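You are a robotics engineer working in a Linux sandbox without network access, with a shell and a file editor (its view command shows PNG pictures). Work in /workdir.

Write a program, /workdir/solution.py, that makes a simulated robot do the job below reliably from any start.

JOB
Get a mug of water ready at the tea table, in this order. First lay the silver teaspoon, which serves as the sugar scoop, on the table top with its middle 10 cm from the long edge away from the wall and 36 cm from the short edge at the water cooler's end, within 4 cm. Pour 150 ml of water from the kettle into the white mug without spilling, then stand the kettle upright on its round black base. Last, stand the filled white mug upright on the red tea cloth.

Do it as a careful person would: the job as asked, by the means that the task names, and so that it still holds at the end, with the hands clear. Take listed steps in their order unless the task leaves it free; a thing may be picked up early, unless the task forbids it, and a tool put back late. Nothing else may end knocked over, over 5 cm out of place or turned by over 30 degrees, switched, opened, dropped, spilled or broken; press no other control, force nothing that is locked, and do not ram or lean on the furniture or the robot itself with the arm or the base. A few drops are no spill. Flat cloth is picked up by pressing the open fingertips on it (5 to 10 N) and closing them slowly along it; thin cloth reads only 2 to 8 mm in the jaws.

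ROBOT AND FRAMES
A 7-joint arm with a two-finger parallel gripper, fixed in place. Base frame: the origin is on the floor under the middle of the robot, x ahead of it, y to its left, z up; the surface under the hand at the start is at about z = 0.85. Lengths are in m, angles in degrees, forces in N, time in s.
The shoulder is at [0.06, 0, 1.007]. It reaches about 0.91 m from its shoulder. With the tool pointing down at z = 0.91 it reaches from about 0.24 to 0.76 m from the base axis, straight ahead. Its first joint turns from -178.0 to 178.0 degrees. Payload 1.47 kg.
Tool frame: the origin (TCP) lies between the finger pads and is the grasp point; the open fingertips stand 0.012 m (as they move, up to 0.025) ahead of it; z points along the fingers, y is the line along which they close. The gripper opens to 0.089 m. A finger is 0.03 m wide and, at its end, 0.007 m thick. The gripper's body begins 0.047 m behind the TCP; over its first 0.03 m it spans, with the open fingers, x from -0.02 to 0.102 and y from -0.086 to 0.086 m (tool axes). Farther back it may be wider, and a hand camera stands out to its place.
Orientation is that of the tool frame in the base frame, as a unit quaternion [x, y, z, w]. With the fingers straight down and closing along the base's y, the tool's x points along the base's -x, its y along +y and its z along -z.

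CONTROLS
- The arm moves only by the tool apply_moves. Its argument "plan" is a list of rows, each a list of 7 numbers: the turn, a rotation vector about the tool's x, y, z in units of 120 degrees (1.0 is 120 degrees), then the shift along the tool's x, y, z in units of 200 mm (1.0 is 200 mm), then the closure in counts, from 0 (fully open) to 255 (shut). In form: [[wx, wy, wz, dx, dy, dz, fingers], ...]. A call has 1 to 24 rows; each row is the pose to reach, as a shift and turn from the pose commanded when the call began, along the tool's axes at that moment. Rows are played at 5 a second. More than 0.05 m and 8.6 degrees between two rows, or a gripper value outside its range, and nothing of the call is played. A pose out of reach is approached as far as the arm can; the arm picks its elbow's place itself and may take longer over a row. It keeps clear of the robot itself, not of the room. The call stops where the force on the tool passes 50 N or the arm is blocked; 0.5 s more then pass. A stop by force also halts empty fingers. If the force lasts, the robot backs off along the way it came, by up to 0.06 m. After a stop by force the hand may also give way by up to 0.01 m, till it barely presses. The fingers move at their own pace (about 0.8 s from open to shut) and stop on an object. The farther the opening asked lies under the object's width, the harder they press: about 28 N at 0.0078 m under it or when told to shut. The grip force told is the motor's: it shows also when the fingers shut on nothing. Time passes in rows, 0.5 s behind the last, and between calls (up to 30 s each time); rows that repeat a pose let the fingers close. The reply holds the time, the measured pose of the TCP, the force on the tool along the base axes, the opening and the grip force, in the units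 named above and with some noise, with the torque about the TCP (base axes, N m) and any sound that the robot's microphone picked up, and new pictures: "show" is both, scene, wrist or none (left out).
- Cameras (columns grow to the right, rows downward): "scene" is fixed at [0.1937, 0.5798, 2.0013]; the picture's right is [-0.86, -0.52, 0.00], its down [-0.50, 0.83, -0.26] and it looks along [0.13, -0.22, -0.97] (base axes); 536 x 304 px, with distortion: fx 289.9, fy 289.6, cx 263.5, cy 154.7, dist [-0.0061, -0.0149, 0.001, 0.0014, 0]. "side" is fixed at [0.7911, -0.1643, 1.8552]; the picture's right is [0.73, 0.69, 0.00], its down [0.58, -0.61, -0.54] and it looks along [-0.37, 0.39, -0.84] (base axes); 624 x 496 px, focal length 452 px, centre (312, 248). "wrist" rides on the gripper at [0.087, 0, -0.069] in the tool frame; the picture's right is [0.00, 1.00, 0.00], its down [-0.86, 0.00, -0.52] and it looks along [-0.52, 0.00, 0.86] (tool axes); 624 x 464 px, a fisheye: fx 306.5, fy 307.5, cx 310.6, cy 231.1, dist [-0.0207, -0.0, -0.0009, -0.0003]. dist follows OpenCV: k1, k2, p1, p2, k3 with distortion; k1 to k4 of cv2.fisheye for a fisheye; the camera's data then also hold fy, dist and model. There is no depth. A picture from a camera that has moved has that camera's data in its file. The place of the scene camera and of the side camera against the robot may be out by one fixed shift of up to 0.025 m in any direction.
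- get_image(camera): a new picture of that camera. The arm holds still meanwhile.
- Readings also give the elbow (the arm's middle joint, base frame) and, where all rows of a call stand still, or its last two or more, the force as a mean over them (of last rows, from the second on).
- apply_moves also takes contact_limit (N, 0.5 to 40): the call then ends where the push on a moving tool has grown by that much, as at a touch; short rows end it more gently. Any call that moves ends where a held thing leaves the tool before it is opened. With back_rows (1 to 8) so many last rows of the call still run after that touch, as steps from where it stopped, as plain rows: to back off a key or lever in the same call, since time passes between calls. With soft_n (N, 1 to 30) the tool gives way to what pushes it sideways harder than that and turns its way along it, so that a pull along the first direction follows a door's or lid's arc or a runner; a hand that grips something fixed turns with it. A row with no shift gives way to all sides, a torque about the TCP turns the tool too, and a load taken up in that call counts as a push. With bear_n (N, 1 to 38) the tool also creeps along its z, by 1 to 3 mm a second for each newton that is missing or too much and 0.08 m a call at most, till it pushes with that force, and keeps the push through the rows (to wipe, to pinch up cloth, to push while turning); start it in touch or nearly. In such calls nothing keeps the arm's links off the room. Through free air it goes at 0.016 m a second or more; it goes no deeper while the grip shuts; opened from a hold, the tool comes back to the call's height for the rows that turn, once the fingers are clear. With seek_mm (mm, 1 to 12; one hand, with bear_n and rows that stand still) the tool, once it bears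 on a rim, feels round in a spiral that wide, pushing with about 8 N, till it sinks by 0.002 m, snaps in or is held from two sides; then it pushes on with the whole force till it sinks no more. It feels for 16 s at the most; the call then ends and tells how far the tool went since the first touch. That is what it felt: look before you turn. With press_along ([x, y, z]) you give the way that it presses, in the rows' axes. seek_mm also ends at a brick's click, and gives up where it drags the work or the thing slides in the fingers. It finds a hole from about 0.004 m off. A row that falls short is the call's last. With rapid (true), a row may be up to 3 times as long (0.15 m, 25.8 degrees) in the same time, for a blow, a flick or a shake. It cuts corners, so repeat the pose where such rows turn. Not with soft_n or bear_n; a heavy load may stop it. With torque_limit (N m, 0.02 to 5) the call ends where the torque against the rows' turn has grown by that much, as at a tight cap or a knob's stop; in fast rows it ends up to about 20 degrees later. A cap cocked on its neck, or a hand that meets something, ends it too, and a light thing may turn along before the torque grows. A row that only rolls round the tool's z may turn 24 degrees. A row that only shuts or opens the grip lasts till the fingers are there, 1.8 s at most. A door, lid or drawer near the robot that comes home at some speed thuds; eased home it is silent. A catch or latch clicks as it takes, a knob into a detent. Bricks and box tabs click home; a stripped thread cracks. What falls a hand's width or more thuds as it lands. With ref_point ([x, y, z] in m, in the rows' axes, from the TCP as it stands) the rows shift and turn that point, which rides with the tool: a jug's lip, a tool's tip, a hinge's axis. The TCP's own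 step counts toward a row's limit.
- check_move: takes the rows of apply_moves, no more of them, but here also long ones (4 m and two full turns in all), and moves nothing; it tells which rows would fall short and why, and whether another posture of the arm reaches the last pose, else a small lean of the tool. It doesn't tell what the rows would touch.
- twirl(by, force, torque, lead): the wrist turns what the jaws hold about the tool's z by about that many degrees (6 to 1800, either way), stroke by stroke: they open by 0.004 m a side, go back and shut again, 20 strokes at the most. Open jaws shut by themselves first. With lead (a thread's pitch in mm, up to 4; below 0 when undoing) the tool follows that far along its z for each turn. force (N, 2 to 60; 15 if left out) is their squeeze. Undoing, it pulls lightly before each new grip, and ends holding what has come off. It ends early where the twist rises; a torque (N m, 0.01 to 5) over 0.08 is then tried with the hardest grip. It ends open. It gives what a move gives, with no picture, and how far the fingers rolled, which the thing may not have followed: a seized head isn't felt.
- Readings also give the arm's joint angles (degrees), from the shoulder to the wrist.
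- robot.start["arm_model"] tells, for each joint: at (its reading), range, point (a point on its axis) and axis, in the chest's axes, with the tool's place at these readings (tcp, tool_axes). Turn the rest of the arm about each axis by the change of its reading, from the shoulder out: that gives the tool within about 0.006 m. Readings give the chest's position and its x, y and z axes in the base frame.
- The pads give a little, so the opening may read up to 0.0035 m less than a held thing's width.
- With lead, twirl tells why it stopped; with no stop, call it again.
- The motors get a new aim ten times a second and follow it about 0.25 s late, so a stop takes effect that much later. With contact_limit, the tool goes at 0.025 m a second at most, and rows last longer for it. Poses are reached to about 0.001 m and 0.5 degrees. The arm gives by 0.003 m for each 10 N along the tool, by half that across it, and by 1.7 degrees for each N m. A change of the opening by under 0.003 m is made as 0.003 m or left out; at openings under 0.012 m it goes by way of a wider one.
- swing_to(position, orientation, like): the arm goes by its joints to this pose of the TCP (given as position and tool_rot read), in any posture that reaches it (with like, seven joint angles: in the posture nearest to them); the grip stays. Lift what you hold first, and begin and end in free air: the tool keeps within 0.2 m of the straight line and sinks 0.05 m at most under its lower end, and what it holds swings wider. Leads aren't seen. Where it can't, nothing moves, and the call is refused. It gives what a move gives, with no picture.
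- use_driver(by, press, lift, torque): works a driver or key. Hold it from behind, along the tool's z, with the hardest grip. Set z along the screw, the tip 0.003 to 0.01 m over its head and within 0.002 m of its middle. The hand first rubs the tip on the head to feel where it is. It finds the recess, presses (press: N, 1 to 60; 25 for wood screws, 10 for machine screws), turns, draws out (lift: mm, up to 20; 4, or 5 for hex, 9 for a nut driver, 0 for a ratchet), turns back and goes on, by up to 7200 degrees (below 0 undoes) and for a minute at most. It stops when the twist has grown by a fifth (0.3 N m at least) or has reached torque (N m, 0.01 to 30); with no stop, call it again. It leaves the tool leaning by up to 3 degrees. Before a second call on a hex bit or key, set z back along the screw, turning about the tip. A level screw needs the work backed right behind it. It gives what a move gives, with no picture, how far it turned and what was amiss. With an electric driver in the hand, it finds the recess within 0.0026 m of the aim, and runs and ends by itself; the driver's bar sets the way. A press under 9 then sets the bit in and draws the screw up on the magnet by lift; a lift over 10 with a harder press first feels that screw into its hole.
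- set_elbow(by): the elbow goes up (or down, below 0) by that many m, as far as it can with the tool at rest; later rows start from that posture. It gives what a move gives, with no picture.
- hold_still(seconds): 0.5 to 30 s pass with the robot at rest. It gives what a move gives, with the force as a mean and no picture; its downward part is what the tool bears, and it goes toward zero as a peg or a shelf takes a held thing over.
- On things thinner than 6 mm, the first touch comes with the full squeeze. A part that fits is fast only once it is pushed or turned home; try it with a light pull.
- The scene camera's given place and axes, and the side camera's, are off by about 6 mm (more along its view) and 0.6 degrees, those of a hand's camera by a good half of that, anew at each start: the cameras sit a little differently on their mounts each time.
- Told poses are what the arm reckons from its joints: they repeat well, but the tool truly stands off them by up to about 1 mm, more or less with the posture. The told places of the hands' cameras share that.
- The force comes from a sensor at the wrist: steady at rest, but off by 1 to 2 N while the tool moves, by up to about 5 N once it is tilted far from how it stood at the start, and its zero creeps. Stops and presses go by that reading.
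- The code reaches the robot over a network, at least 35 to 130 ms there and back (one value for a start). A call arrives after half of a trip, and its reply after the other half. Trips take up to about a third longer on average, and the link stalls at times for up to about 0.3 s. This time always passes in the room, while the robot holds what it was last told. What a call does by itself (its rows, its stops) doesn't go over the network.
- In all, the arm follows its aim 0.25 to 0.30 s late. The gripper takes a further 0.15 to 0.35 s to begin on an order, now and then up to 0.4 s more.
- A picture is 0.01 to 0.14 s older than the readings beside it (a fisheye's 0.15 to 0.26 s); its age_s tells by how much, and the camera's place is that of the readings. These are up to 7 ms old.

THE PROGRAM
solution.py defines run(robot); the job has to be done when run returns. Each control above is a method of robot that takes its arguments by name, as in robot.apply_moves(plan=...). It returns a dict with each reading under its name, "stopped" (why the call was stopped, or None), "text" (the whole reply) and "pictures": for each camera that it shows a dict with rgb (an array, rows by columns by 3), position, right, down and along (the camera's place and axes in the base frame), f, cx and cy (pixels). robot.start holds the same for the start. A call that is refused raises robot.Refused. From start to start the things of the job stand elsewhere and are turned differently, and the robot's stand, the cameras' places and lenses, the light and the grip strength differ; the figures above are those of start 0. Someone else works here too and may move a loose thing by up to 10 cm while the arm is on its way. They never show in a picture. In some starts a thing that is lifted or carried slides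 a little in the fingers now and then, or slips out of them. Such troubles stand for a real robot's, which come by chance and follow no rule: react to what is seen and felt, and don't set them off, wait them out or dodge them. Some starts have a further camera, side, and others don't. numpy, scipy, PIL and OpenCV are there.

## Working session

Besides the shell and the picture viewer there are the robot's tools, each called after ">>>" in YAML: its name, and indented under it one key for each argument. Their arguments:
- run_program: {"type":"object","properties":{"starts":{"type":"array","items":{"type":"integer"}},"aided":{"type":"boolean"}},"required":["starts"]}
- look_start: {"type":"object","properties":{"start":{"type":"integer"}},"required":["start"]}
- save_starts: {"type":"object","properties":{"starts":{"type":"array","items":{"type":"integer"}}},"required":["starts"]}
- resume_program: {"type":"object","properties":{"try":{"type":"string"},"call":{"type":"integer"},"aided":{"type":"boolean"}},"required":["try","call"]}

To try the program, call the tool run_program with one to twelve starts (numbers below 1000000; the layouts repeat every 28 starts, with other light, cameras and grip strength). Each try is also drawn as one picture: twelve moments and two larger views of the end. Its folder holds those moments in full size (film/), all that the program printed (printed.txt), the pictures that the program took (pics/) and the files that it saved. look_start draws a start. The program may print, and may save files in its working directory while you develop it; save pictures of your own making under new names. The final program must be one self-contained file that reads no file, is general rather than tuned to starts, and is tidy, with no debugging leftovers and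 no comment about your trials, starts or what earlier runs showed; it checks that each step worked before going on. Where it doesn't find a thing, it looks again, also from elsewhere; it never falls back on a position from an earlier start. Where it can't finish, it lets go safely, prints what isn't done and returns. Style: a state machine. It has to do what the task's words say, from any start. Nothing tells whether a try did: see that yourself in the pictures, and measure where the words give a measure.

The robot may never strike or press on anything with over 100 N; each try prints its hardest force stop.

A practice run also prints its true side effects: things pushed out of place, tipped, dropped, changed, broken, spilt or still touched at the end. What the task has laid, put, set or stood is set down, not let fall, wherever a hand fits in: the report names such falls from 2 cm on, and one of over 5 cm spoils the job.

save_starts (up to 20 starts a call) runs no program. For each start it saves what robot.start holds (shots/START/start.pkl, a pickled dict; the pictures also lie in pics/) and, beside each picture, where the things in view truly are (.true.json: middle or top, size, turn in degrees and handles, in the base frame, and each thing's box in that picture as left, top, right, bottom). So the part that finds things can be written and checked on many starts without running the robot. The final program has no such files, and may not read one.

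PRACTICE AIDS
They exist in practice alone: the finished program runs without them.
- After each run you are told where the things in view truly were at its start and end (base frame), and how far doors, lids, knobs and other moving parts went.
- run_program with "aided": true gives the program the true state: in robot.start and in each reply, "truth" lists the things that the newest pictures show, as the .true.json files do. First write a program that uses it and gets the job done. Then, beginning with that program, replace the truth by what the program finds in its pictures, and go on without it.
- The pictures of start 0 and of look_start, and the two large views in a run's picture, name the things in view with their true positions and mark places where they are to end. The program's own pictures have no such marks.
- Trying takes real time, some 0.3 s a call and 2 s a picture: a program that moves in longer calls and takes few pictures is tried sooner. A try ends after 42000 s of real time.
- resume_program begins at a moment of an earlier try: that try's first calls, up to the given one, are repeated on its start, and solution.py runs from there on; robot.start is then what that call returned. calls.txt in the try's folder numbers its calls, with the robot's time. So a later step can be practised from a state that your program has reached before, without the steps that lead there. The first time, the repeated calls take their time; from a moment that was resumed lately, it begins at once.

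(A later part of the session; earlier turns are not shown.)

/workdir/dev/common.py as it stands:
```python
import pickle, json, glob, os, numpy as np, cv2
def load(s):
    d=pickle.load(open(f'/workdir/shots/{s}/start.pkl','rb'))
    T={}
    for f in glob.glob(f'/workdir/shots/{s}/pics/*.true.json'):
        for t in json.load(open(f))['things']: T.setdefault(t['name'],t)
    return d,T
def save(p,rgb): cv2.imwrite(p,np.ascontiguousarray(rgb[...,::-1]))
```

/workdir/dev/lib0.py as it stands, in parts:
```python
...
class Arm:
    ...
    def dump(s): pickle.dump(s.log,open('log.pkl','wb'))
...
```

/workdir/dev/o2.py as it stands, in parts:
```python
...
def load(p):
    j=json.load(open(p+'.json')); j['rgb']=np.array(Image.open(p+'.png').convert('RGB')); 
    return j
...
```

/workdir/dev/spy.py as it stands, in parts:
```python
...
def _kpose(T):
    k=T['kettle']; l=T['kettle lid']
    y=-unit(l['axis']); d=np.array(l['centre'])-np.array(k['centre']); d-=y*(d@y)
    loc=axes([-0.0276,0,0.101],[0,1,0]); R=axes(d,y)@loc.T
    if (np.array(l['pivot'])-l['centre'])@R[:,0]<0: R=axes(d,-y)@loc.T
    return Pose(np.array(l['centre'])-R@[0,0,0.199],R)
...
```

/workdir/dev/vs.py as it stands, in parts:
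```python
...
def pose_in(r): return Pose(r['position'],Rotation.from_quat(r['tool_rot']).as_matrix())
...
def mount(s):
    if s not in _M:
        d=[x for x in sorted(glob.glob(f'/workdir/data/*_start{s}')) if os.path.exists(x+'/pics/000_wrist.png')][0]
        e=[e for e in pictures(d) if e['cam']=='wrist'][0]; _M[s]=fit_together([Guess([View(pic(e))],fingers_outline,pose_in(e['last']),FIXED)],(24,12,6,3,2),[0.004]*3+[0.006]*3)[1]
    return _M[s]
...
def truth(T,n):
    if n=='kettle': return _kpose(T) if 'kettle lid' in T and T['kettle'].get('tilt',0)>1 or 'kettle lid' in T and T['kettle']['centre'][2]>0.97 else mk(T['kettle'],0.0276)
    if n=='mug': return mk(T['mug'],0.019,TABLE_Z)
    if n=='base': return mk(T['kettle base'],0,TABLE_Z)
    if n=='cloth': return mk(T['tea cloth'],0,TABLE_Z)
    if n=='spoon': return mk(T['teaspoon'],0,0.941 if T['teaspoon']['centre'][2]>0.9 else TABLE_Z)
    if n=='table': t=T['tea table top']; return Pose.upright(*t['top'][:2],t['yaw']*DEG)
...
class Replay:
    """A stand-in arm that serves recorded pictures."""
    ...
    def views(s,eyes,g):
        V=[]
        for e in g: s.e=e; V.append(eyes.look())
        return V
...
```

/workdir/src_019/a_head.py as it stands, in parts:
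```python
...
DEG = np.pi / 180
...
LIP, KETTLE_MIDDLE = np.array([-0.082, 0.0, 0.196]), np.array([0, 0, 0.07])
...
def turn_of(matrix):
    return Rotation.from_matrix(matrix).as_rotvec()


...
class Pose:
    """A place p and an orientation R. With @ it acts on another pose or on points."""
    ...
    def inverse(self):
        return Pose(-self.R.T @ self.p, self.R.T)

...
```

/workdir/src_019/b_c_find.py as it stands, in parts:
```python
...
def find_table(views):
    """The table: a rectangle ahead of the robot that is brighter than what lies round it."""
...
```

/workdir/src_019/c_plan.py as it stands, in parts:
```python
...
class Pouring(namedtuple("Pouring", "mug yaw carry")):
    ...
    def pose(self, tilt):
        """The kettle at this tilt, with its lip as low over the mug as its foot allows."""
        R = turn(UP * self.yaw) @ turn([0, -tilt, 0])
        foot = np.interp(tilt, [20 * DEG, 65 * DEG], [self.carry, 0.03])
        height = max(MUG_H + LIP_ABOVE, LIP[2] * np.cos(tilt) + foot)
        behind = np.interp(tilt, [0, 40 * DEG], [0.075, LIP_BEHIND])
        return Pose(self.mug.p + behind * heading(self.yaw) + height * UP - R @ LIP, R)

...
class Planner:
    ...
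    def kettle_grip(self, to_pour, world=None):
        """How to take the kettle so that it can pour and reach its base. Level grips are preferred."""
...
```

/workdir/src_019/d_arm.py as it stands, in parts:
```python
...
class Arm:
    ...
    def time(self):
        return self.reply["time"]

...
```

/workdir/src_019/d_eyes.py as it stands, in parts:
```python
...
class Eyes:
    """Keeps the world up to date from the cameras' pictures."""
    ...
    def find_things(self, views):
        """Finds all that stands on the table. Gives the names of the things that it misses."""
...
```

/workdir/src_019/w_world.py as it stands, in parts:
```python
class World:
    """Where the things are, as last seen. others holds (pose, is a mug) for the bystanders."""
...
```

```bash
cd /workdir; grep -v '^   m ' data/018_start99/printed.txt | cut -c1-200 | head -60; ls data/018_start99; sed -n 40,56p data/018_start99/calls.txt | cut -c1-250; cat dev/fk.py
```

```text
MOST_PENDING 75
>> survey call 0 t 0.0
   found spoon -0,3/1 mug -2,2/-5 kettle -3,1/-0 base 2,2/0 cloth ? others 3 
>> take_spoon call 9 t 12.5
   sight close spoon q0.92 shift 0 err -0,3/0
   sight between spoon q0.79 shift 1 err -0,2/-0
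>> lay_spoon call 16 t 30.5
   touch spoon True z -0.2
>> survey call 21 t 41.7
   found spoon -1,3/-0 mug -2,2/0 kettle -2,1/-0 base 2,3/0 cloth ? others 3 
>> take_kettle call 28 t 52.8
   swing off [ 2.  0. -1.  0. -0. -0.  0.]
   sight lift q0.83 shift 6 err 2,-4/2
   sight lift q0.51 shift 2 err 0,-3/1
   in hand [-1. -8.  1.] err lip [-1. -5.  2.] foot [-2. -2.  2.]
   weight 13.36 slope 14
>> pour call 41 t 79.8
   in hand [-0. -9.  2.] err lip [ 0. -6.  3.] foot [-4.  3.  2.]
   sight above mug q0.73 shift 1 err -2,1/0
   [text] 46 out of reach, approached as far as the arm can: row 14 (row 14: the arm would meet the robot's body; short by 0.006 m and 3.0 degrees)
POUR: a move was cut short (the tool is off its way)
>> recover call 46 t 96.7
   [stop] 47 stopped in row 1: the arm was blocked (forearm on the robot's body); the commanded pose is now the measured one
   touch kettle True z 186.0
   [stop] 49 stopped in row 1: the arm was blocked (hand on something outside); the commanded pose is now the measured one
   [moved] 50 recover:go kettle [-0.002  0.02  -0.006] yaw -78.0 -82.0 tilt 40 tcp dist 0.11
   [moved] 50 recover:go kettle switch [-0.008  0.034 -0.023] yaw None None tilt None tcp dist 0.17
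   [stop] 50 stopped in row 1: the arm was blocked (forearm on the robot's body); the commanded pose is now the measured one
RECOVER: a move was cut short (stopped in row 1: the arm was blocked (forearm on the robot's body); the commanded pose is now the measured one)
>> recover call 50 t 99.2
>> survey call 50 t 99.2
   [moved] 51 survey:survey kettle [ 0.003 -0.018  0.141] yaw -82.0 -81.0 tilt 50 tcp dist 0.10
   [moved] 51 survey:survey kettle switch [ 0.007 -0.027  0.152] yaw None None tilt None tcp dist 0.17
pics
printed.txt
solution.py
"""Kinematic stand-in for robot and eyes: exercises the state machine and the planner."""
from common import *
import time as _t,sys,traceback
exec(''.join(open('/workdir/src/'+f).read() for f in ['a_head.py','w_world.py','b_a_views.py','b_b_shapes.py','b_c_find.py','c_plan.py','d_arm.py','e_job.py']))
_s=open('tp.py').read(); exec(_s[_s.index('def tworld'):_s.index('def info')])
_s=open('r1.py').read(); exec(_s[_s.index('def parts'):_s.index('if __name__')])
class time:
    @staticmethod
    def sleep(x): RB.pass_time(x)
class Refused(Exception): pass
class Robot:
    Refused=Refused
    def __init__(s,layout,seed,trouble):
        d,T=load(layout); s.w=tworld(T,layout); s.r=np.random.default_rng(seed); s.kin=Kinematics(d); s.P=Planner(s.kin,s.w)
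        s.q=np.radians(d['joint angles']); s.pose=s.kin.tool_at(s.q); s.t=0; s.open=0.0888; s.held=None; s.n=0; s.zero=0
        s.weight=s.r.uniform(11.5,14); s.onset=onset_tilt(s.weight)+s.r.normal()*DEG; s.gone=0; s.inmug=0; s.trouble=trouble; s.notes=[]; s.least=(1,'')
        s.start=dict(d,**s.reply()); s.sag=s.r.uniform(4,20 if trouble else 12)*DEG; s.move_at=s.r.integers(4,110) if trouble else -1; s.slips=int(trouble and s.r.random()<.4)
    def reply(s,stop=None,**k):
        return dict({'position':s.pose.p,'tool_rot':Rotation.from_matrix(s.pose.R).as_quat(),'joint angles':s.q/DEG,'opening':s.open,'time':s.t,'stopped':stop,'elbow':s.kin.forward(s.q[None])[2][0,3]},**k)
    def note(s,x):
        if x not in s.notes: s.notes.append(x); VERB and print('     !',x)
    def pass_time(s,dt):
        s.t+=dt
        if s.held=='kettle':
            pend=max(ML_PER_RAD*(s.w.kettle.tilt-s.onset)-s.gone,0); out=pend-pend/(1+WEIR*np.sqrt(pend)*dt/2)**2; s.gone+=out
            if np.linalg.norm((s.w.kettle@LIP-s.w.mug.p)[:2])<0.034: s.inmug+=out
            elif out>0.5: s.note('SPILL')
    def floor(s,name,pose):
        if name=='kettle' and apart(pose,s.w.base)<0.012: return TABLE_Z+BASE_SEAT
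        return TABLE_Z
    def disturb(s):
        s.n+=1
        if s.n==s.move_at:
            for _ in range(200):
                n=s.r.choice(['mug','mug','kettle','base','spoon']); a=getattr(s.w,n)
                if n==s.held or np.linalg.norm(s.pose.p-a.p)<0.2 or n=='spoon' and s.w.spoon_on_mug or n in('kettle','base') and s.w.kettle_seated: continue
                if n=='mug' and s.held=='kettle' and s.w.kettle.tilt>0.5: continue
                b=a.shifted(s.r.uniform(.03,.1)*heading(s.r.uniform(0,7))); sh={'mug':MUG_SHELL,'kettle':KETTLE_SHELL,'spoon':SPOON_SHELL,'base':balls_of(ring(BASE_R,0.01,16),0)}[n]
                if s.w.inside_edge(b.p)>{'kettle':.085,'base':.09}.get(n,.05) and Obstacles(s.w,(n,'spoon' if s.w.spoon_on_mug else '')).clearance(b@sh[:,:3],sh[:,3])>.01:
                    if n=='mug' and s.w.spoon_on_mug and s.held!='spoon': s.w.spoon=s.w.spoon.shifted(b.p-a.p)
                    setattr(s.w,n,b); s.note('moved %s in %s'%(n,STATE[-1])); break
    def check(s):
        near=[n for n in('kettle','mug','spoon') if np.linalg.norm(s.pose.p-getattr(s.w,n)@{'kettle':[.119,0,.15],'mug':[0,0,.07],'spoon':[0,0,0]}[n])<0.09]
        wo=set(near)|{s.held}|({'mug'} if 'spoon' in near and s.w.spoon_on_mug else set())
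        load=NO_LOAD
        if s.held:
            a=getattr(s.w,s.held); load=placed(s.pose.inverse()@a,HANDLING[s.held].shell)
            if s.held=='kettle' and apart(a,s.w.base)<0.012: wo.add('base')
            if s.held=='kettle' and a.tilt>.5: wo.add('mug')
        r=s.P.room_in(s.q[None],np.vstack([hand_balls(s.open),load]),Obstacles(s.w,wo))[0]
        if r<s.least[0]:
            s.least=(r,STATE[-1])
            if r<0.002 and VERB: print('      tight',s.n,s.held,parts(s.P,s.q,np.vstack([hand_balls(s.open),load]),Obstacles(s.w,wo)),'sag %.0f'%(s.sag/DEG))
    def settle(s):
        if not s.held: return 0
        n=s.held; a=s.pose@s.grip.inverse(); pts={'kettle':ring(KETTLE_R,0,16),'mug':ring(MUG_R,0,8),'spoon':np.zeros((1,3))}[n]
        if n=='kettle' and not s.sagged and (a@pts)[:,2].max()>TABLE_Z+0.008 and s.loop:
            s.sagged=True; x=s.r.uniform(-1,1,2)*(12 if s.trouble else 4)*DEG
            s.grip=Pose(s.grip.p,turn([x[0],s.sag,x[1]])@s.grip.R); a=s.pose@s.grip.inverse(); s.lifting=True
        setattr(s.w,n,a); depth=s.floor(n,a)-(a@pts)[:,2].min()
        if depth<-0.003: s.lifting=False
        if n=='spoon' and s.slips and a.p[2]>TABLE_Z+.05 and apart(a,s.w.mug)>.12 and s.r.random()<.3:
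            s.slips=0; s.held=None; s.open=0.0; s.w.spoon=Pose.upright(*a.p[:2],s.r.uniform(0,7)); s.note('spoon slipped')
        return 0 if s.lifting else depth
    def apply_moves(s,plan,contact_limit=None):
        s.disturb(); base=s.pose; last=base; stop=None; assert 1<=len(plan)<=24
        goals=[base@Pose(np.array(r[3:6])*.2,turn(np.array(r[:3])*120*DEG)) for r in plan]
        for a,b in zip([base]+goals,goals):
            d=a.inverse()@b
            if np.linalg.norm(d.p)>0.05 or np.linalg.norm(turn_of(d.R))>8.6*DEG: s.note('REFUSED row in '+STATE[-1]); raise Refused('row too long')
        for r,g in zip(plan,goals):
            z0=s.pose.p[2]; q,miss=s.kin.solve(s.q[None],g.p[None],g.R[None],6); s.q=q[0]; s.pose=s.kin.tool_at(s.q); s.pass_time(0.2)
            want=FULL_OPENING*(1-r[6]/255)
            if s.held and want>s.open+0.003:
                a=getattr(s.w,s.held); f=s.floor(s.held,a)
                if a.p[2]>f+0.012 and not (s.held=='spoon' and apart(a,s.w.mug)<.03): s.note('DROP %s %.0f'%(s.held,1000*(a.p[2]-f)))
                if not (s.held=='spoon' and apart(a,s.w.mug)<.03): setattr(s.w,s.held,Pose.upright(*a.p[:2],a.yaw,f))
                s.held=None
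            if not s.held:
                s.open=want
                if want<0.001:
                    for n,at,wd in(('kettle',[.119,0,.138],.026),('kettle',[.104,0,.188],.022),('mug',[0,0,MUG_H-.022],.078),('spoon',[0,0,.025],.006)):
                        if np.linalg.norm(getattr(s.w,n)@at-s.pose.p)<0.016 and s.open0>wd:
                            s.held=n; s.open=wd; s.grip=getattr(s.w,n).inverse()@s.pose; s.sagged=False; s.loop=at[2]==.138; s.lifting=False
                s.open0=want
            depth=s.settle(); s.check()
            if miss[0]>0.004: stop='short'; s.note('short in '+STATE[-1]); break
            if depth>0.0005 and contact_limit and s.pose.p[2]<z0: stop='contact'; break
            if depth>0.006: s.note('RAM %s in %s'%(s.held,STATE[-1]))
        s.pass_time(0.55); s.zero+=s.r.normal()*0.15; return s.reply(stop)
    def hold_still(s,seconds):
        s.disturb(); s.pass_time(seconds/2+.25); f=s.zero+s.r.normal()*.015+(s.weight-s.gone/ML_PER_N if s.held=='kettle' else 0); s.pass_time(seconds/2+.25); s.zero+=s.r.normal()*.012
        return s.reply(**{'mean force':[0,0,-f]})
    def swing_to(s,position,orientation,like):
        s.disturb()
        for q in np.linspace(s.q,np.radians(like),10): s.q=q; s.pose=s.kin.tool_at(q); s.check()
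        s.note('swing'); s.t+=3; return s.reply()
    def set_elbow(s,by):
        h=lambda q:s.kin.forward(q[None])[2][0,3,2]
        for _ in range(40):
            p,R,pts,d=s.kin.forward(s.q[None]); Jm=np.concatenate([np.cross(d,p[:,None]-pts),d],2)[0].T; nul=np.linalg.svd(Jm)[2][-1]
            c=[s.kin.solve((s.q+k*.06*nul)[None],s.pose.p[None],s.pose.R[None],3) for k in(1,-1)]; c=[q[0] for q,m in c if m[0]<.001 and s.kin.slack(q)[0]>.05]
            if not c or max(map(h,c))<h(s.q)+.0005: break
            s.q=max(c,key=h); s.check()
        return s.reply()
class Eyes:
    def __init__(s,arm,kin,world): s.arm,s.world,s.T=arm,world,RB.w
    def noisy(s,n):
        a=getattr(s.T,n); return Pose(a.p+[*RB.r.normal(size=2)*.001,0],a.R)
    def look(s): RB.disturb(); return 1
    def find_table(s,v): s.world.table=s.T.table
    def find_things(s,v):
        for n in('spoon','mug','kettle','base','cloth'): setattr(s.world,n,s.noisy(n))
        s.world.others=s.T.others; return set()
    def still(s,n): return apart(getattr(s.world,n),getattr(s.T,n))<.012
    def look_closely(s,n): return s.still(n)
    between_fingers=look_closely
    def seen_from_above(s,n,k): return s.still(n)
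    def water_in_mug(s): return RB.inmug
    def kettle_grip(s,taken):
        if RB.held!='kettle': raise Setback('no kettle')
        if RB.trouble and RB.r.random()<.15:
            RB.grip=Pose(RB.grip.p,turn(RB.r.normal(size=3)*2*DEG)@RB.grip.R); RB.settle()
        return RB.grip
STATE=['start']
for st in State:
    n=st.name.lower()
    if hasattr(Job,n):
        def g(self,_f=getattr(Job,n),_n=n):
            STATE.append(_n); VERB and print('>>',_n,RB.n,*['%s %s'%(k,tb(RB.w,getattr(RB.w,k))) for k in('kettle','mug','base') if _n in('take_kettle','recover')],flush=True); return _f(self)
        setattr(Job,n,g)
VERB=False
def one(layout,seed,trouble):
    global RB,J
    RB=Robot(layout,seed,trouble); del STATE[1:]; t0=_t.time()
    import io; out=io.StringIO()
    try:
        with contextlib.redirect_stdout(sys.stdout if VERB else out): J=Job(RB); J.run()
    except Exception: traceback.print_exc()
    w=RB.w; ok=w.spoon_laid and w.kettle_seated and w.mug_on_cloth and abs(RB.inmug-150)<22 and not RB.held
    msgs=Counter(l for l in out.getvalue().split('\n') if l and not l.startswith('Done'))
    print(layout,seed,'ok ' if ok else 'FAIL','%.0fml'%RB.inmug,'least %.0f %s'%(1000*RB.least[0],RB.least[1]),'n',RB.n,'t %.0f cpu %.0f'%(RB.t,_t.time()-t0),'room' if 'make_room' in STATE else '',RB.notes or '',dict(msgs) or '',flush=True)
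if __name__=='__main__':
    trouble,seed=int(sys.argv[1]),int(sys.argv[2]); L=[int(x) for x in sys.argv[3:]]; VERB=len(L)==1
    for l in L: one(l,seed*100+l,trouble)sed: can't read data/018_start99/calls.txt: No such file or directory
```

```bash
cd /workdir; for s in 121 124 127; do echo == $s; cut -c1-200 data/019_start$s/printed.txt | sed -n '/take_kettle/,$p' | head -100; done
```

```text
== 121
>> take_kettle call 28 t 59.0
   swing off [ 1.  0. -1.  0. -0.  0.  0.]
   sight lift q0.74 shift 4 err 1,-1/-1
   sight lift q0.58 shift 1 err 1,0/-0
   in hand [ -0. -11.   0.] err lip [-0.  1.  4.] foot [-3. -3.  2.]
   in hand [  0. -13.  -0.] err lip [-0.  3.  3.] foot [-3. -2.  2.]
   weight 12.46 slope 7
>> pour call 43 t 101.5
   pour plan room 0.013 yaw -91 h 0.13
   in hand [  1. -33.  22.] err lip [  4. -70. -25.] foot [ 18. -30. -15.]
   sight above mug q0.89 shift 1 err -0,0/0
   in hand [ -3. -12.  15.] err lip [0. 1. 4.] foot [-4. -8.  3.]
   sight above mug q0.70 shift 1 err -0,0/0
   in hand [-0.  0. 18.] err lip [-0.  4.  3.] foot [ -3. -11.   2.]
   m t126.40 tilt 58.40 true 59.7 load 12.440 gone 0 pend -485
   m t130.90 tilt 76.77 true 76.9 load 12.180 gone 13 pend 34
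   m t132.10 tilt 76.77 true 76.9 load 12.200 gone 2 pend -5
   m t134.70 tilt 80.80 true 79.7 load 11.970 gone 33 pend 71
   m t135.80 tilt 80.80 true 79.7 load 11.860 gone 35 pend 44
   m t137.00 tilt 80.80 true 79.7 load 11.710 gone 53 pend 37
   m t138.10 tilt 80.80 true 79.7 load 11.630 gone 63 pend 31
   m t139.30 tilt 80.80 true 79.7 load 11.510 gone 74 pend 26
   m t141.40 tilt 82.90 true 81.9 load 11.200 gone 99 pend 61
   m t142.60 tilt 82.90 true 81.9 load 11.080 gone 113 pend 45
   m t143.70 tilt 82.90 true 82.0 load 10.980 gone 122 pend 36
   m t144.90 tilt 82.90 true 82.0 load 10.960 gone 128 pend 27
   m t146.20 tilt 82.90 true 81.9 load 10.900 gone 133 pend 22
   m t148.20 tilt 83.58 true 82.5 load 10.850 gone 143 pend 30
   poured 150 onset 75.5
   in hand [-0. -6.  6.] err lip [-0.  8.  3.] foot [ -5. -11.   2.]
>> seat_kettle call 74 t 156.3
   sight above base q1.00 shift 0 err 1,3/0
   in hand [ -1. -11.  12.] err lip [1. 8. 8.] foot [ -9. -20.   6.]
   touch kettle True z 1.8
   seated [ 2. -1. 16.] tilt 0
>> survey call 82 t 180.0
   found spoon 1,3/1 mug -1,1/5 kettle 2,4/-1 base 1,2/0 cloth ? others 3 
>> take_mug call 89 t 192.9
   sight close mug q0.64 shift 1 err -1,0/5
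   gauge 156 meter 150
   sight between mug q0.40 shift 1 err -1,-0/5
>> set_mug call 96 t 207.2
   touch mug True z 1.2
>> survey call 101 t 226.3
   found spoon 1,2/0 mug 1,1/-1 kettle 2,4/-1 base 1,2/0 cloth ? others 3 
Done, with about 156 ml of water in the mug.
calls 107 sim 234.9 cpu 44 wall 8022
== 124
>> take_kettle call 28 t 53.6
   swing off [ 0.  0. -0. -0. -0.  0.  0.]
   sight lift q0.88 shift 3 err 1,-2/-1
   sight lift q0.77 shift 0 err 1,-2/-1
   in hand [ 1. -8. -2.] err lip [2. 2. 3.] foot [-2. -0.  2.]
   in hand [ 1. -8. -2.] err lip [1. 3. 3.] foot [-2. -3.  2.]
   weight 12.94 slope 14
>> pour call 43 t 95.9
   pour plan room 0.014 yaw -166 h 0.06
   in hand [ 1. -8. -2.] err lip [-0.  4.  3.] foot [-3. -1.  2.]
   sight above mug q0.88 shift 2 err -0,0/0
   in hand [-0.  0. -1.] err lip [-1.  2. -2.] foot [ 1. -6. -1.]
   sight above mug q0.84 shift 2 err -1,0/0
   in hand [-7.  0.  1.] err lip [-0.  1. -2.] foot [  1. -28.   1.]
   m t115.70 tilt 69.30 true 68.2 load 12.040 gone 0 pend -137
   m t118.40 tilt 75.93 true 75.8 load 12.160 gone 7 pend 23
   m t119.50 tilt 75.93 true 75.8 load 11.930 gone 49 pend 51
   m t120.60 tilt 75.93 true 75.8 load 11.820 gone 65 pend 41
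   m t121.70 tilt 75.93 true 75.8 load 11.770 gone 69 pend 30
   m t122.80 tilt 75.93 true 75.8 load 11.740 gone 70 pend 23
   m t125.70 tilt 78.59 true 78.0 load 11.450 gone 104 pend 65
   m t126.80 tilt 78.59 true 78.0 load 11.350 gone 118 pend 47
   m t127.90 tilt 78.59 true 78.6 load 11.250 gone 127 pend 35
   m t129.00 tilt 78.59 true 78.6 load 11.190 gone 133 pend 27
   m t130.10 tilt 78.59 true 78.6 load 11.150 gone 137 pend 21
   poured 150 onset 74.1
   in hand [-2.  0.  4.] err lip [-1.  5.  1.] foot [-2.  4.  1.]
>> seat_kettle call 69 t 139.8
   sight above base q0.88 shift 1 err 1,1/0
   in hand [-6. -2.  2.] err lip [-2.  3. -2.] foot [ -1. -16.  -1.]
   touch kettle True z -0.6
   seated [-0.  4. 16.] tilt 0
>> survey call 77 t 159.6
   swing off [ 1. -0. -1.  0.  0.  0.  0.]
   swing off [ 0. -0. -0.  0.  0. -0.  0.]
   found spoon 0,-0/-0 mug -1,-2/0 kettle 0,-3/-2 base 0,1/0 cloth ? others 3 
>> take_mug call 87 t 178.8
   sight close mug q0.72 shift 2 err -2,-3/0
   gauge 117 meter 150
>> survey call 90 t 184.5
   found spoon 1,0/0 mug -1,-2/0 kettle -0,-4/-2 base 0,1/0 cloth ? others 3 
>> take_kettle call 96 t 193.4
   sight lift q0.75 shift 1 err 1,-3/-1
   sight lift q0.57 shift 1 err 2,-2/-0
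   in hand [ 1. -6. -1.] err lip [-1.  2.  2.] foot [-2. -3.  1.]
   in hand [ 1. -6. -1.] err lip [-0.  1.  2.] foot [-1. -2.  2.]
   weight 11.95 slope 25
>> pour call 109 t 222.1
   pour plan room 0.011 yaw -162 h 0.13
   in hand [ 1. -7. -3.] err lip [-1.  4.  1.] foot [-1. -7.  1.]
   sight above mug q0.72 shift 2 err -0,0/0
   in hand [ 2.  0. -1.] err lip [-1.  2. -0.] foot [-1. -1. -0.]
   sight above mug q0.78 shift 2 err -1,0/0
   in hand [-1.  0. -1.] err lip [-1.  1. -1.] foot [ 0. -9. -1.]
   m t241.50 tilt 72.29 true 72.0 load 11.070 gone 0 pend -133
   m t243.80 tilt 76.32 true 75.8 load 11.110 gone 1 pend -23
   m t244.90 tilt 76.32 true 75.8 load 11.090 gone 1 pend -25
   m t246.80 tilt 77.85 true 77.4 load 11.060 gone 6 pend 12
   m t247.90 tilt 77.85 true 77.4 load 10.970 gone 20 pend 28
   m t249.00 tilt 77.85 true 77.4 load 10.970 gone 17 pend 18
   m t250.10 tilt 77.85 true 77.4 load 10.970 gone 12 pend 11
   m t251.20 tilt 77.85 true 77.4 load 10.960 gone 11 pend 8
   m t253.10 tilt 79.05 true 78.6 load 11.060 gone 19 pend 31
   m t254.20 tilt 79.05 true 78.6 load 11.040 gone 19 pend 20
   m t255.30 tilt 79.05 true 78.6 load 11.020 gone 16 pend 13
   m t256.40 tilt 79.05 true 78.6 load 11.000 gone 16 pend 11
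   m t257.50 tilt 79.05 true 78.6 load 11.000 gone 13 pend 8
   m t259.40 tilt 80.18 true 79.1 load 10.950 gone 21 pend 31
   m t260.50 tilt 80.18 true 79.1 load 10.900 gone 27 pend 26
   poured 150 onset 77.0
   in hand [ 2.  0. -1.] err lip [-1.  3.  2.] foot [-2.  0.  1.]
>> seat_kettle call 140 t 268.7
   sight above base q0.88 shift 1 err 1,1/0
   in hand [ 2. -0. -1.] err lip [0. 0. 3.] foot [-2. -2.  2.]
   touch kettle True z 2.6
   seated [ 0.  1. 16.] tilt 0
>> survey call 148 t 288.6
   found spoon -0,0/0 mug -1,-2/0 kettle 2,-1/-1 base 0,1/0 cloth ? others 3 
>> take_mug call 155 t 300.0
   sight close mug q0.69 shift 2 err -2,-3/0
   sight between mug q0.45 shift 0 err -2,-4/0
>> set_mug call 161 t 313.3
   touch mug True z 0.9
>> survey call 166 t 333.4
   found spoon 2,1/1 mug -1,-1/5 kettle 2,-1/-1 base 0,1/0 cloth ? others 3 
Done, with about 150 ml of water in the mug.
calls 172 sim 341.7 cpu 54 wall 10182
== 127
>> take_kettle call 28 t 57.2
   swing off [ 0. -0. -0.  0.  0. -0.  0.]
   sight lift q0.80 shift 1 err -1,-1/1
   sight lift q0.41 shift 2 err -2,-1/-0
   in hand [-2. -3.  3.] err lip [-0. -2.  3.] foot [-2.  0.  2.]
   in hand [-3. -4.  4.] err lip [-0. -2.  2.] foot [-1. -1.  2.]
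   weight 13.20 slope 25
>> pour call 43 t 86.9
   pour plan room 0.020 yaw -18 h 0.13
   in hand [-15.  -6.   6.] err lip [-2. -7.  2.] foot [ -3. -35.   4.]
   sight above mug q0.94 shift 1 err 0,-1/0
   in hand [-7.  0.  8.] err lip [ 0. -0.  2.] foot [-1.  3.  1.]
   sight above mug q0.95 shift 1 err -0,-1/0
   in hand [-7.  1.  7.] err lip [-0.  1.  1.] foot [-1.  3.  1.]
   m t112.30 tilt 68.00 true 68.1 load 15.450 gone 0 pend -153
   m t114.90 tilt 75.16 true 75.3 load 15.130 gone 17 pend 49
   m t116.00 tilt 75.16 true 75.3 load 15.040 gone 22 pend 34
   m t117.10 tilt 75.16 true 75.3 load 14.950 gone 32 pend 30
   m t118.10 tilt 75.16 true 75.3 load 14.900 gone 37 pend 25
   m t119.20 tilt 75.16 true 75.3 load 14.910 gone 38 pend 19
   m t121.60 tilt 78.65 true 78.0 load 14.690 gone 76 pend 79
   m t122.70 tilt 78.65 true 78.0 load 14.560 gone 93 pend 56
   m t123.80 tilt 78.65 true 78.0 load 14.450 gone 101 pend 40
   m t124.90 tilt 78.65 true 78.0 load 14.350 gone 110 pend 32
   m t126.00 tilt 78.65 true 78.0 load 14.270 gone 118 pend 27
   m t128.00 tilt 79.84 true 79.6 load 14.010 gone 135 pend 43
   m t129.10 tilt 79.84 true 79.6 load 13.920 gone 144 pend 34
   poured 150 onset 73.4
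   in hand [-7. -0.  6.] err lip [-3.  5.  4.] foot [-4. -2.  4.]
>> seat_kettle call 71 t 136.4
   sight above base q0.98 shift 1 err 2,2/0
   in hand [ 0. -3.  2.] err lip [-2. 19.  4.] foot [-2. 19.  5.]
   touch kettle True z 3.4
   seated [ 3. -2. 16.] tilt 0
>> survey call 79 t 159.0
   swing off [-0. -0.  0.  0. -0. -0.  0.]
   swing off [ 3.  0. -2. -0. -1. -0.  1.]
   swing off [-1. -0.  0.  0.  0. -0. -0.]
   found spoon 2,2/0 mug 0,0/0 kettle -1,2/1 base 2,1/0 cloth ? others 3 
>> take_mug call 90 t 179.0
   sight close mug q0.73 shift 1 err 0,-0/0
   gauge 144 meter 150
   sight between mug q0.30 shift 1 err -0,-1/0
>> set_mug call 97 t 193.2
   touch mug True z 0.9
>> survey call 102 t 215.0
   found spoon 5,5/0 mug 3,0/5 kettle -1,3/1 base 2,1/0 cloth ? others 3 
Done, with about 144 ml of water in the mug.
calls 108 sim 223.4 cpu 32 wall 7167
```

```bash
cd /workdir; cat dev/vs.py dev/ds.py dev/r7.py; cat dev/common.py
```

```text
from ds import *
from common import save,load
import sys,time
from scipy.optimize import least_squares
def src(*fs): return ''.join(open(f).read() for f in fs)
exec(src('/workdir/src/a_head.py','/workdir/src/w_world.py',*sorted(glob.glob('/workdir/src/b_*.py')),'/workdir/src/c_plan.py','/workdir/src/d_arm.py','/workdir/src/d_eyes.py'))
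SIFT={s:Pose(x[:3],turn(x[3:])) for s,x in pickle.load(open('/workdir/dev/mounts.pkl','rb')).items()}
def pose_in(r): return Pose(r['position'],Rotation.from_quat(r['tool_rot']).as_matrix())
_s=open('/workdir/dev/spy.py').read(); exec(_s[_s.index('def _tr'):_s.index('class Spy')])
def draw(view,items,sc=2,gamma=0.7):
    im=cv2.resize((255*np.clip(view.rgb/255,0,1)**gamma*(0.55+0.45*view.usable[...,None])).astype(np.uint8),None,fx=sc,fy=sc,interpolation=cv2.INTER_CUBIC)
    for P,col in items:
        for u in view.project(P): cv2.circle(im,tuple(np.round(((u+0.5)*sc-0.5)*16).astype(int).tolist()),14,col,-1,cv2.LINE_AA,4)
    return im
def tile(ims,cols,f='sheet.png'):
    H=max(i.shape[0] for i in ims);W=max(i.shape[1] for i in ims); M=np.zeros((H*((len(ims)+cols-1)//cols),W*cols,3),np.uint8)
    for k,i in enumerate(ims): M[k//cols*H:k//cols*H+i.shape[0],k%cols*W:k%cols*W+i.shape[1]]=i
    save(f,M)
_M={}
def mount(s):
    if s not in _M:
        d=[x for x in sorted(glob.glob(f'/workdir/data/*_start{s}')) if os.path.exists(x+'/pics/000_wrist.png')][0]
        e=[e for e in pictures(d) if e['cam']=='wrist'][0]; _M[s]=fit_together([Guess([View(pic(e))],fingers_outline,pose_in(e['last']),FIXED)],(24,12,6,3,2),[0.004]*3+[0.006]*3)[1]
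    return _M[s]
def mk(o,off,z=None):
    y=o.get('yaw',0)*DEG; c=np.array(o['centre'])-off*heading(y); return Pose.upright(c[0],c[1],y,o['foot_top_z'][0] if z is None else z)
def truth(T,n):
    if n=='kettle': return _kpose(T) if 'kettle lid' in T and T['kettle'].get('tilt',0)>1 or 'kettle lid' in T and T['kettle']['centre'][2]>0.97 else mk(T['kettle'],0.0276)
    if n=='mug': return mk(T['mug'],0.019,TABLE_Z)
    if n=='base': return mk(T['kettle base'],0,TABLE_Z)
    if n=='cloth': return mk(T['tea cloth'],0,TABLE_Z)
    if n=='spoon': return mk(T['teaspoon'],0,0.941 if T['teaspoon']['centre'][2]>0.9 else TABLE_Z)
    if n=='table': t=T['tea table top']; return Pose.upright(*t['top'][:2],t['yaw']*DEG)
def rect(v,pose,ax,x0,x1,y0,y1,res,off=(0,0,0),grid=0.01,gamma=0.6):
    xs=np.arange(x0,x1,res); ys=np.arange(y1,y0,-res); I=np.eye(3)
    P=pose@(np.array(off)+xs[None,:,None]*I[ax[0]]+ys[:,None,None]*I[ax[1]])
    uv=v.project(P).astype(np.float32); im=cv2.remap(v.rgb,uv[...,0],uv[...,1],cv2.INTER_CUBIC); im=(255*np.clip(im/255.,0,1)**gamma).astype(np.uint8)
    for x in np.arange(np.ceil(x0/grid),x1/grid):
        for y in np.arange(np.ceil(y0/grid),y1/grid):
            c=(int(round((x*grid-x0)/res)),int(round((y1-y*grid)/res))); big=x%5==0 and y%5==0
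            cv2.circle(im,c,2 if big else 1,(255,0,0) if big else (0,255,255),-1)
            if big: cv2.putText(im,'%d,%d'%(round(x*grid*1000),round(y*grid*1000)),(c[0]+3,c[1]-3),0,0.35,(255,255,0),1)
    return im
def hand_bodies(tool,opening):
    half,tip=opening/2,0.025-0.013*(opening/FULL_OPENING)**2
    out=[]
    for sd in(-1,1):
        out.append([(x,sd*(half+y),tip+z) for x in(-0.017,0.018) for y,z in((-0.001,-0.001),(0.009,-0.001),(0.014,-0.045),(-0.001,-0.05))])
        out.append([(x,sd*(half+y),tip+z) for x in(-0.017,0.022) for y,z in((0.0,-0.042),(0.02,-0.04),(0.044,-0.062),(0.03,-0.085),(-0.008,-0.085))])
    return [tool@np.array(b) for b in out]
def wview(e,s):
    v=View(pic(e)).remounted(mount(s)); v.usable[405:]=0; return v.without(*hand_bodies(pose_in(e['last']),e['last']['opening']))

def balance(v,table):
    px=v.project(table@grid(0.44,0.2,0.02)); px=px[v.sees(px)]
    v.balance(np.median([read(v.rgb[...,i],px) for i in range(3)],1)); return v

class Replay:
    """A stand-in arm that serves recorded pictures."""
    def __init__(s,d):
        s.P=pictures(d); e=[e for e in s.P if e['cam']=='wrist'][0]; s.e=e; s.robot=s
        s.start=dict(e['last'],pictures={'wrist':pic(e)}); s.scene=s.P[0]
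    pose=property(lambda s:pose_in(s.e['last'])); width=property(lambda s:s.e['last']['opening']); posture=property(lambda s:np.radians(s.e['last']['joint angles']))
    def picture(s,cam): return pic(s.e if cam=='wrist' else s.scene)
    def groups(s):
        out=[];g=[]
        for e in s.P:
            if e['tag'].startswith('survey'):
                if e['cam']=='wrist': g.append(e)
                elif g: out.append((g,e)); g=[]
        return out
    def views(s,eyes,g):
        V=[]
        for e in g: s.e=e; V.append(eyes.look())
        return V
def err(p,t): return '%s %.1f'%(np.round((p.p-t.p)*1000).astype(int),wrap(p.yaw-t.yaw)/DEG)
import pickle,json,glob,os,numpy as np,cv2
def pictures(d):
    """All pictures of a run with tag, truth, last reading."""
    L=pickle.load(open(d+'/log.pkl','rb')); out=[]; T={}
    files={c:sorted(glob.glob(d+'/pics/*_%s.png'%c)) for c in('wrist','scene','side')}
    meta={c:[json.load(open(f[:-4]+'.json')) for f in files[c]] for c in files}; idx={c:0 for c in files}
    for e in L:
        if 'position' in e: last=e
        N={}
        for t in e.get('truth') or []:
            n=t['name']
            while n in N: n+='+'
            N[n]=t
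        T={**T,**N}
        for c,p in e['pictures'].items():
            i=idx[c]
            while i<len(files[c]) and (np.abs(np.array(meta[c][i]['position'])-p['position']).max()>3e-4 or abs(meta[c][i].get('age_s',0)-p.get('age_s',0))>2e-3): i+=1
            if i>=len(files[c]): continue
            idx[c]=i+1
            out.append(dict(cam=c,tag=e['tag'],n=e['n'],file=files[c][i],pic=dict(p),T=T,last=last))
    return out
def pic(e):
    p=dict(e['pic']); p['rgb']=cv2.imread(e['file'])[...,::-1].copy(); return p
if __name__=='__main__':
    import sys
    for e in pictures(sys.argv[1]): print(e['n'],e['cam'],e['tag'],e['file'][-14:])
from vs import *
import vs
_fs=vs.fit_spoon; LOG=[]
def fs(views,places,pivot):
    r=_fs(views,places,pivot); LOG.append((r,views)); return r
vs.fit_spoon=fs
for d in sys.argv[1:]:
    R=Replay('/workdir/data/'+d); w=World(); eyes=Eyes(R,None,w); eyes.find_table([])
    G=[];g=[];last=-9
    for e in R.P:
        if e['tag'].startswith('survey') and e['cam']=='wrist':
            if len(g)==3 or (g and e['n']-last>6): G.append(g); g=[]
            g.append(e); last=e['n']
    if g: G.append(g)
    for g in G:
        V=R.views(eyes,g); LOG.clear(); R.scene=[e for e in R.P if e['cam']=='scene'][min(1,len([e for e in R.P if e['cam']=='scene'])-1)]
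        if not w.complete: eyes.find_table(V)
        miss=eyes.find_things(V); t=truth(g[-1]['T'],'spoon')
        print(d,g[0]['n'],miss or '',' '.join('%.2f@%.0f'%(r.share,1000*apart(r.pose,t)) for r,_ in LOG),'->%.0f'%(1000*apart(w.spoon,t)),flush=True)
        if apart(w.spoon,t)>0.05: tile([draw(v,[(w.spoon@spoon_outline(None)[0],(255,0,255))],1) for v in LOG[-1][1]],2,'sheet.png')
import pickle, json, glob, os, numpy as np, cv2
def load(s):
    d=pickle.load(open(f'/workdir/shots/{s}/start.pkl','rb'))
    T={}
    for f in glob.glob(f'/workdir/shots/{s}/pics/*.true.json'):
        for t in json.load(open(f))['things']: T.setdefault(t['name'],t)
    return d,T
def save(p,rgb): cv2.imwrite(p,np.ascontiguousarray(rgb[...,::-1]))
```

```bash
cd /workdir/dev; export OMP_NUM_THREADS=1 OPENBLAS_NUM_THREADS=1; cat > o4.py <<'E'
from vs import *
from vs import _kpose
import vs
def cases(d):
    R=Replay('/workdir/data/'+d); w=World(); eyes=Eyes(R,None,w); eyes.find_table([])
    g=[e for e in R.P if e['tag'].startswith('survey') and e['cam']=='wrist'][:3]
    V=R.views(eyes,g); R.scene=[e for e in R.P if e['cam']=='scene'][1]; eyes.find_table(V); eyes.find_things(V)
    L=pickle.load(open('/workdir/data/'+d+'/log.pkl','rb')); out=[]; taken=None
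    for e in R.P:
        if e['cam']!='wrist': continue
        if e['tag'].endswith('between kettle'):
            k=truth(e['T'],'kettle'); taken=k.inverse()@pose_in(e['last'])
        if e['tag'].endswith('held'): out.append((e,taken))
    return R,eyes,out
if __name__=='__main__':
    import copyreg
    D={}
    for d in sys.argv[1:]:
        try: R,eyes,C=cases(d)
        except Exception as x: print(d,'skip',repr(x)); continue
        D[d]=(eyes.mount.p,eyes.mount.R,[(e,t.p,t.R) for e,t in C])
        print(d,len(C),flush=True)
    pickle.dump(D,open('held.pkl','wb'))
E
python3 o4.py $(cd ../data; ls -d 018_* 019_*)
```

```text
018_start100 6
018_start106 6
018_start108 6
018_start110 8
018_start84 6
018_start85 8
018_start86 6
018_start91 6
018_start93 6
018_start96 5
018_start97 5
018_start99 skip FileNotFoundError(2, 'No such file or directory')
019_start114 10
019_start119 7
019_start121 7
019_start124 14
019_start125 7
019_start127 7
019_start128 7
019_start130 7
019_start132 7
019_start133 7
019_start136 7
019_start138 10
```

```bash
cd /workdir/dev; export OMP_NUM_THREADS=1 OPENBLAS_NUM_THREADS=1; cat > o5.py <<'E'
from vs import *
from vs import _kpose
import vs
D=pickle.load(open('held.pkl','rb'))
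_fit=vs.fit; F=[]
def f(g,r):
    s=_fit(g,r); F.append(s); return s
vs.fit=f
def each(names=None):
    for d,(mp,mR,C) in D.items():
        if names and d not in names: continue
        R=Replay('/workdir/data/'+d); eyes=Eyes.__new__(Eyes); eyes.arm=R; eyes.mount=Pose(mp,mR)
        for e,tp,tR in C:
            R.e=e; yield d,e,R,eyes,Pose(tp,tR)
if __name__=='__main__':
  for d,e,R,eyes,taken in each(sys.argv[1:]):
    F.clear(); t0=time.time(); g=eyes.kettle_grip(taken); k=R.pose@g.inverse(); t=_kpose(e['T']); dd=t.inverse()@k
    sh=[s.share for s in F if np.allclose(s.pose.p,k.p)][0]
    tg=t.inverse()@R.pose
    print(d,e['n'],e['tag'][:12],'n',len(F),'first %.2f q %.2f'%(F[0].share,sh),'w %.1f'%(1000*R.width),'fit',np.round(turn_of(taken.R@g.R.T)/DEG),np.round((g.p-taken.p)*1000),'true',np.round(turn_of(taken.R@tg.R.T)/DEG),np.round((tg.p-taken.p)*1000),'lip',np.round((dd@LIP-LIP)*1000),'foot',np.round(dd.p*1000),'<<<' if max(np.linalg.norm(dd@LIP-LIP),np.linalg.norm(dd.p))>0.014 else '',flush=True)
E
python3 o5.py > o5.txt; grep -c . o5.txt; grep '<<<' o5.txt; awk '{print $7}' o5.txt | sort -n | head -20 | tr '\n' ' '
```

```text
165
018_start84 68 pour:held n 50 first 0.20 q 0.42 w 23.2 fit [-14.   3.  24.] [-0.  1. -1.] true [ 8. -2. 15.] [1. 7. 2.] lip [13.  4. 33.] foot [-11. -58.  34.] <<<
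018_start86 69 seat_kettle: n 50 first 0.45 q 0.52 w 22.9 fit [-7.  0.  1.] [ 1.  1. -1.] true [ 3. -0. -4.] [1. 1. 2.] lip [ 1. -6.  4.] foot [  1. -33.   6.] <<<
018_start96 47 pour:held n 50 first 0.38 q 0.47 w 22.8 fit [0. 0. 6.] [-0.  1.  3.] true [5. 0. 3.] [-1.  3.  3.] lip [ 0. -7.  2.] foot [ -1. -18.   2.] <<<
019_start121 46 pour:held n 50 first 0.30 q 0.40 w 41.7 fit [-11. -31.   4.] [ 0.  0. -0.] true [  2. -27.   2.] [-1. -1. -4.] lip [ -4.  -6. -15.] foot [  9. -40.  -7.] <<<
019_start124 52 pour:held n 50 first 0.33 q 0.48 w 22.4 fit [-7.  0. -0.] [-1.  3.  4.] true [ 2.  1. -2.] [-1. -0.  3.] lip [-1. -0. -2.] foot [  1. -29.   1.] <<<
019_start124 73 seat_kettle: n 50 first 0.52 q 0.57 w 23.5 fit [-6. -1.  1.] [-0.  3.  4.] true [-0. -1.  1.] [-2. -1.  2.] lip [-2.  4. -2.] foot [ -2. -17.  -1.] <<<
019_start124 115 pour:held n 50 first 0.45 q 0.53 w 22.8 fit [-15.   2.   9.] [-1. -1.  1.] true [ 2.  0. -2.] [-1. -1.  1.] lip [  4. -22.   9.] foot [  3. -64.  13.] <<<
019_start127 46 pour:held n 50 first 0.30 q 0.50 w 27.0 fit [-14.  -7.   6.] [ 1.  1. -0.] true [-4. -7.  4.] [-1. -3.  0.] lip [-1. -3.  2.] foot [ -2. -32.   4.] <<<
019_start127 71 pour:held n 50 first 0.52 q 0.52 w 23.2 fit [-1. -1.  2.] [-1.  0. -2.] true [-5. -0.  9.] [-2. -7.  4.] lip [-1. 13.  2.] foot [ 4. 19.  4.] <<<
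019_start127 75 seat_kettle: n 50 first 0.20 q 0.37 w 24.7 fit [-17.  -2.  14.] [ 0. -1.  0.] true [-4. -3. 12.] [ -2. -11.   4.] lip [-1. -5. 10.] foot [ -7. -45.  12.] <<<
019_start128 47 pour:held n 50 first 0.27 q 0.33 w 22.9 fit [15.  2. -7.] [-1. -1.  0.] true [-1. -0. -0.] [-3. -2.  3.] lip [ 0.  8. 11.] foot [-3. 51. 14.] <<<
019_start128 50 pour:held n 50 first 0.20 q 0.39 w 22.5 fit [ 24.   4. -18.] [-0. -0. -0.] true [-0.  0.  0.] [-3. -3.  3.] lip [ 7. 31. 23.] foot [ 2. 88. 30.] <<<
0.07 0.13 0.15 0.18 0.20 0.20 0.20 0.20 0.23 0.23 0.23 0.24 0.27 0.27 0.27 0.30 0.30 0.30 0.32 0.32 
```

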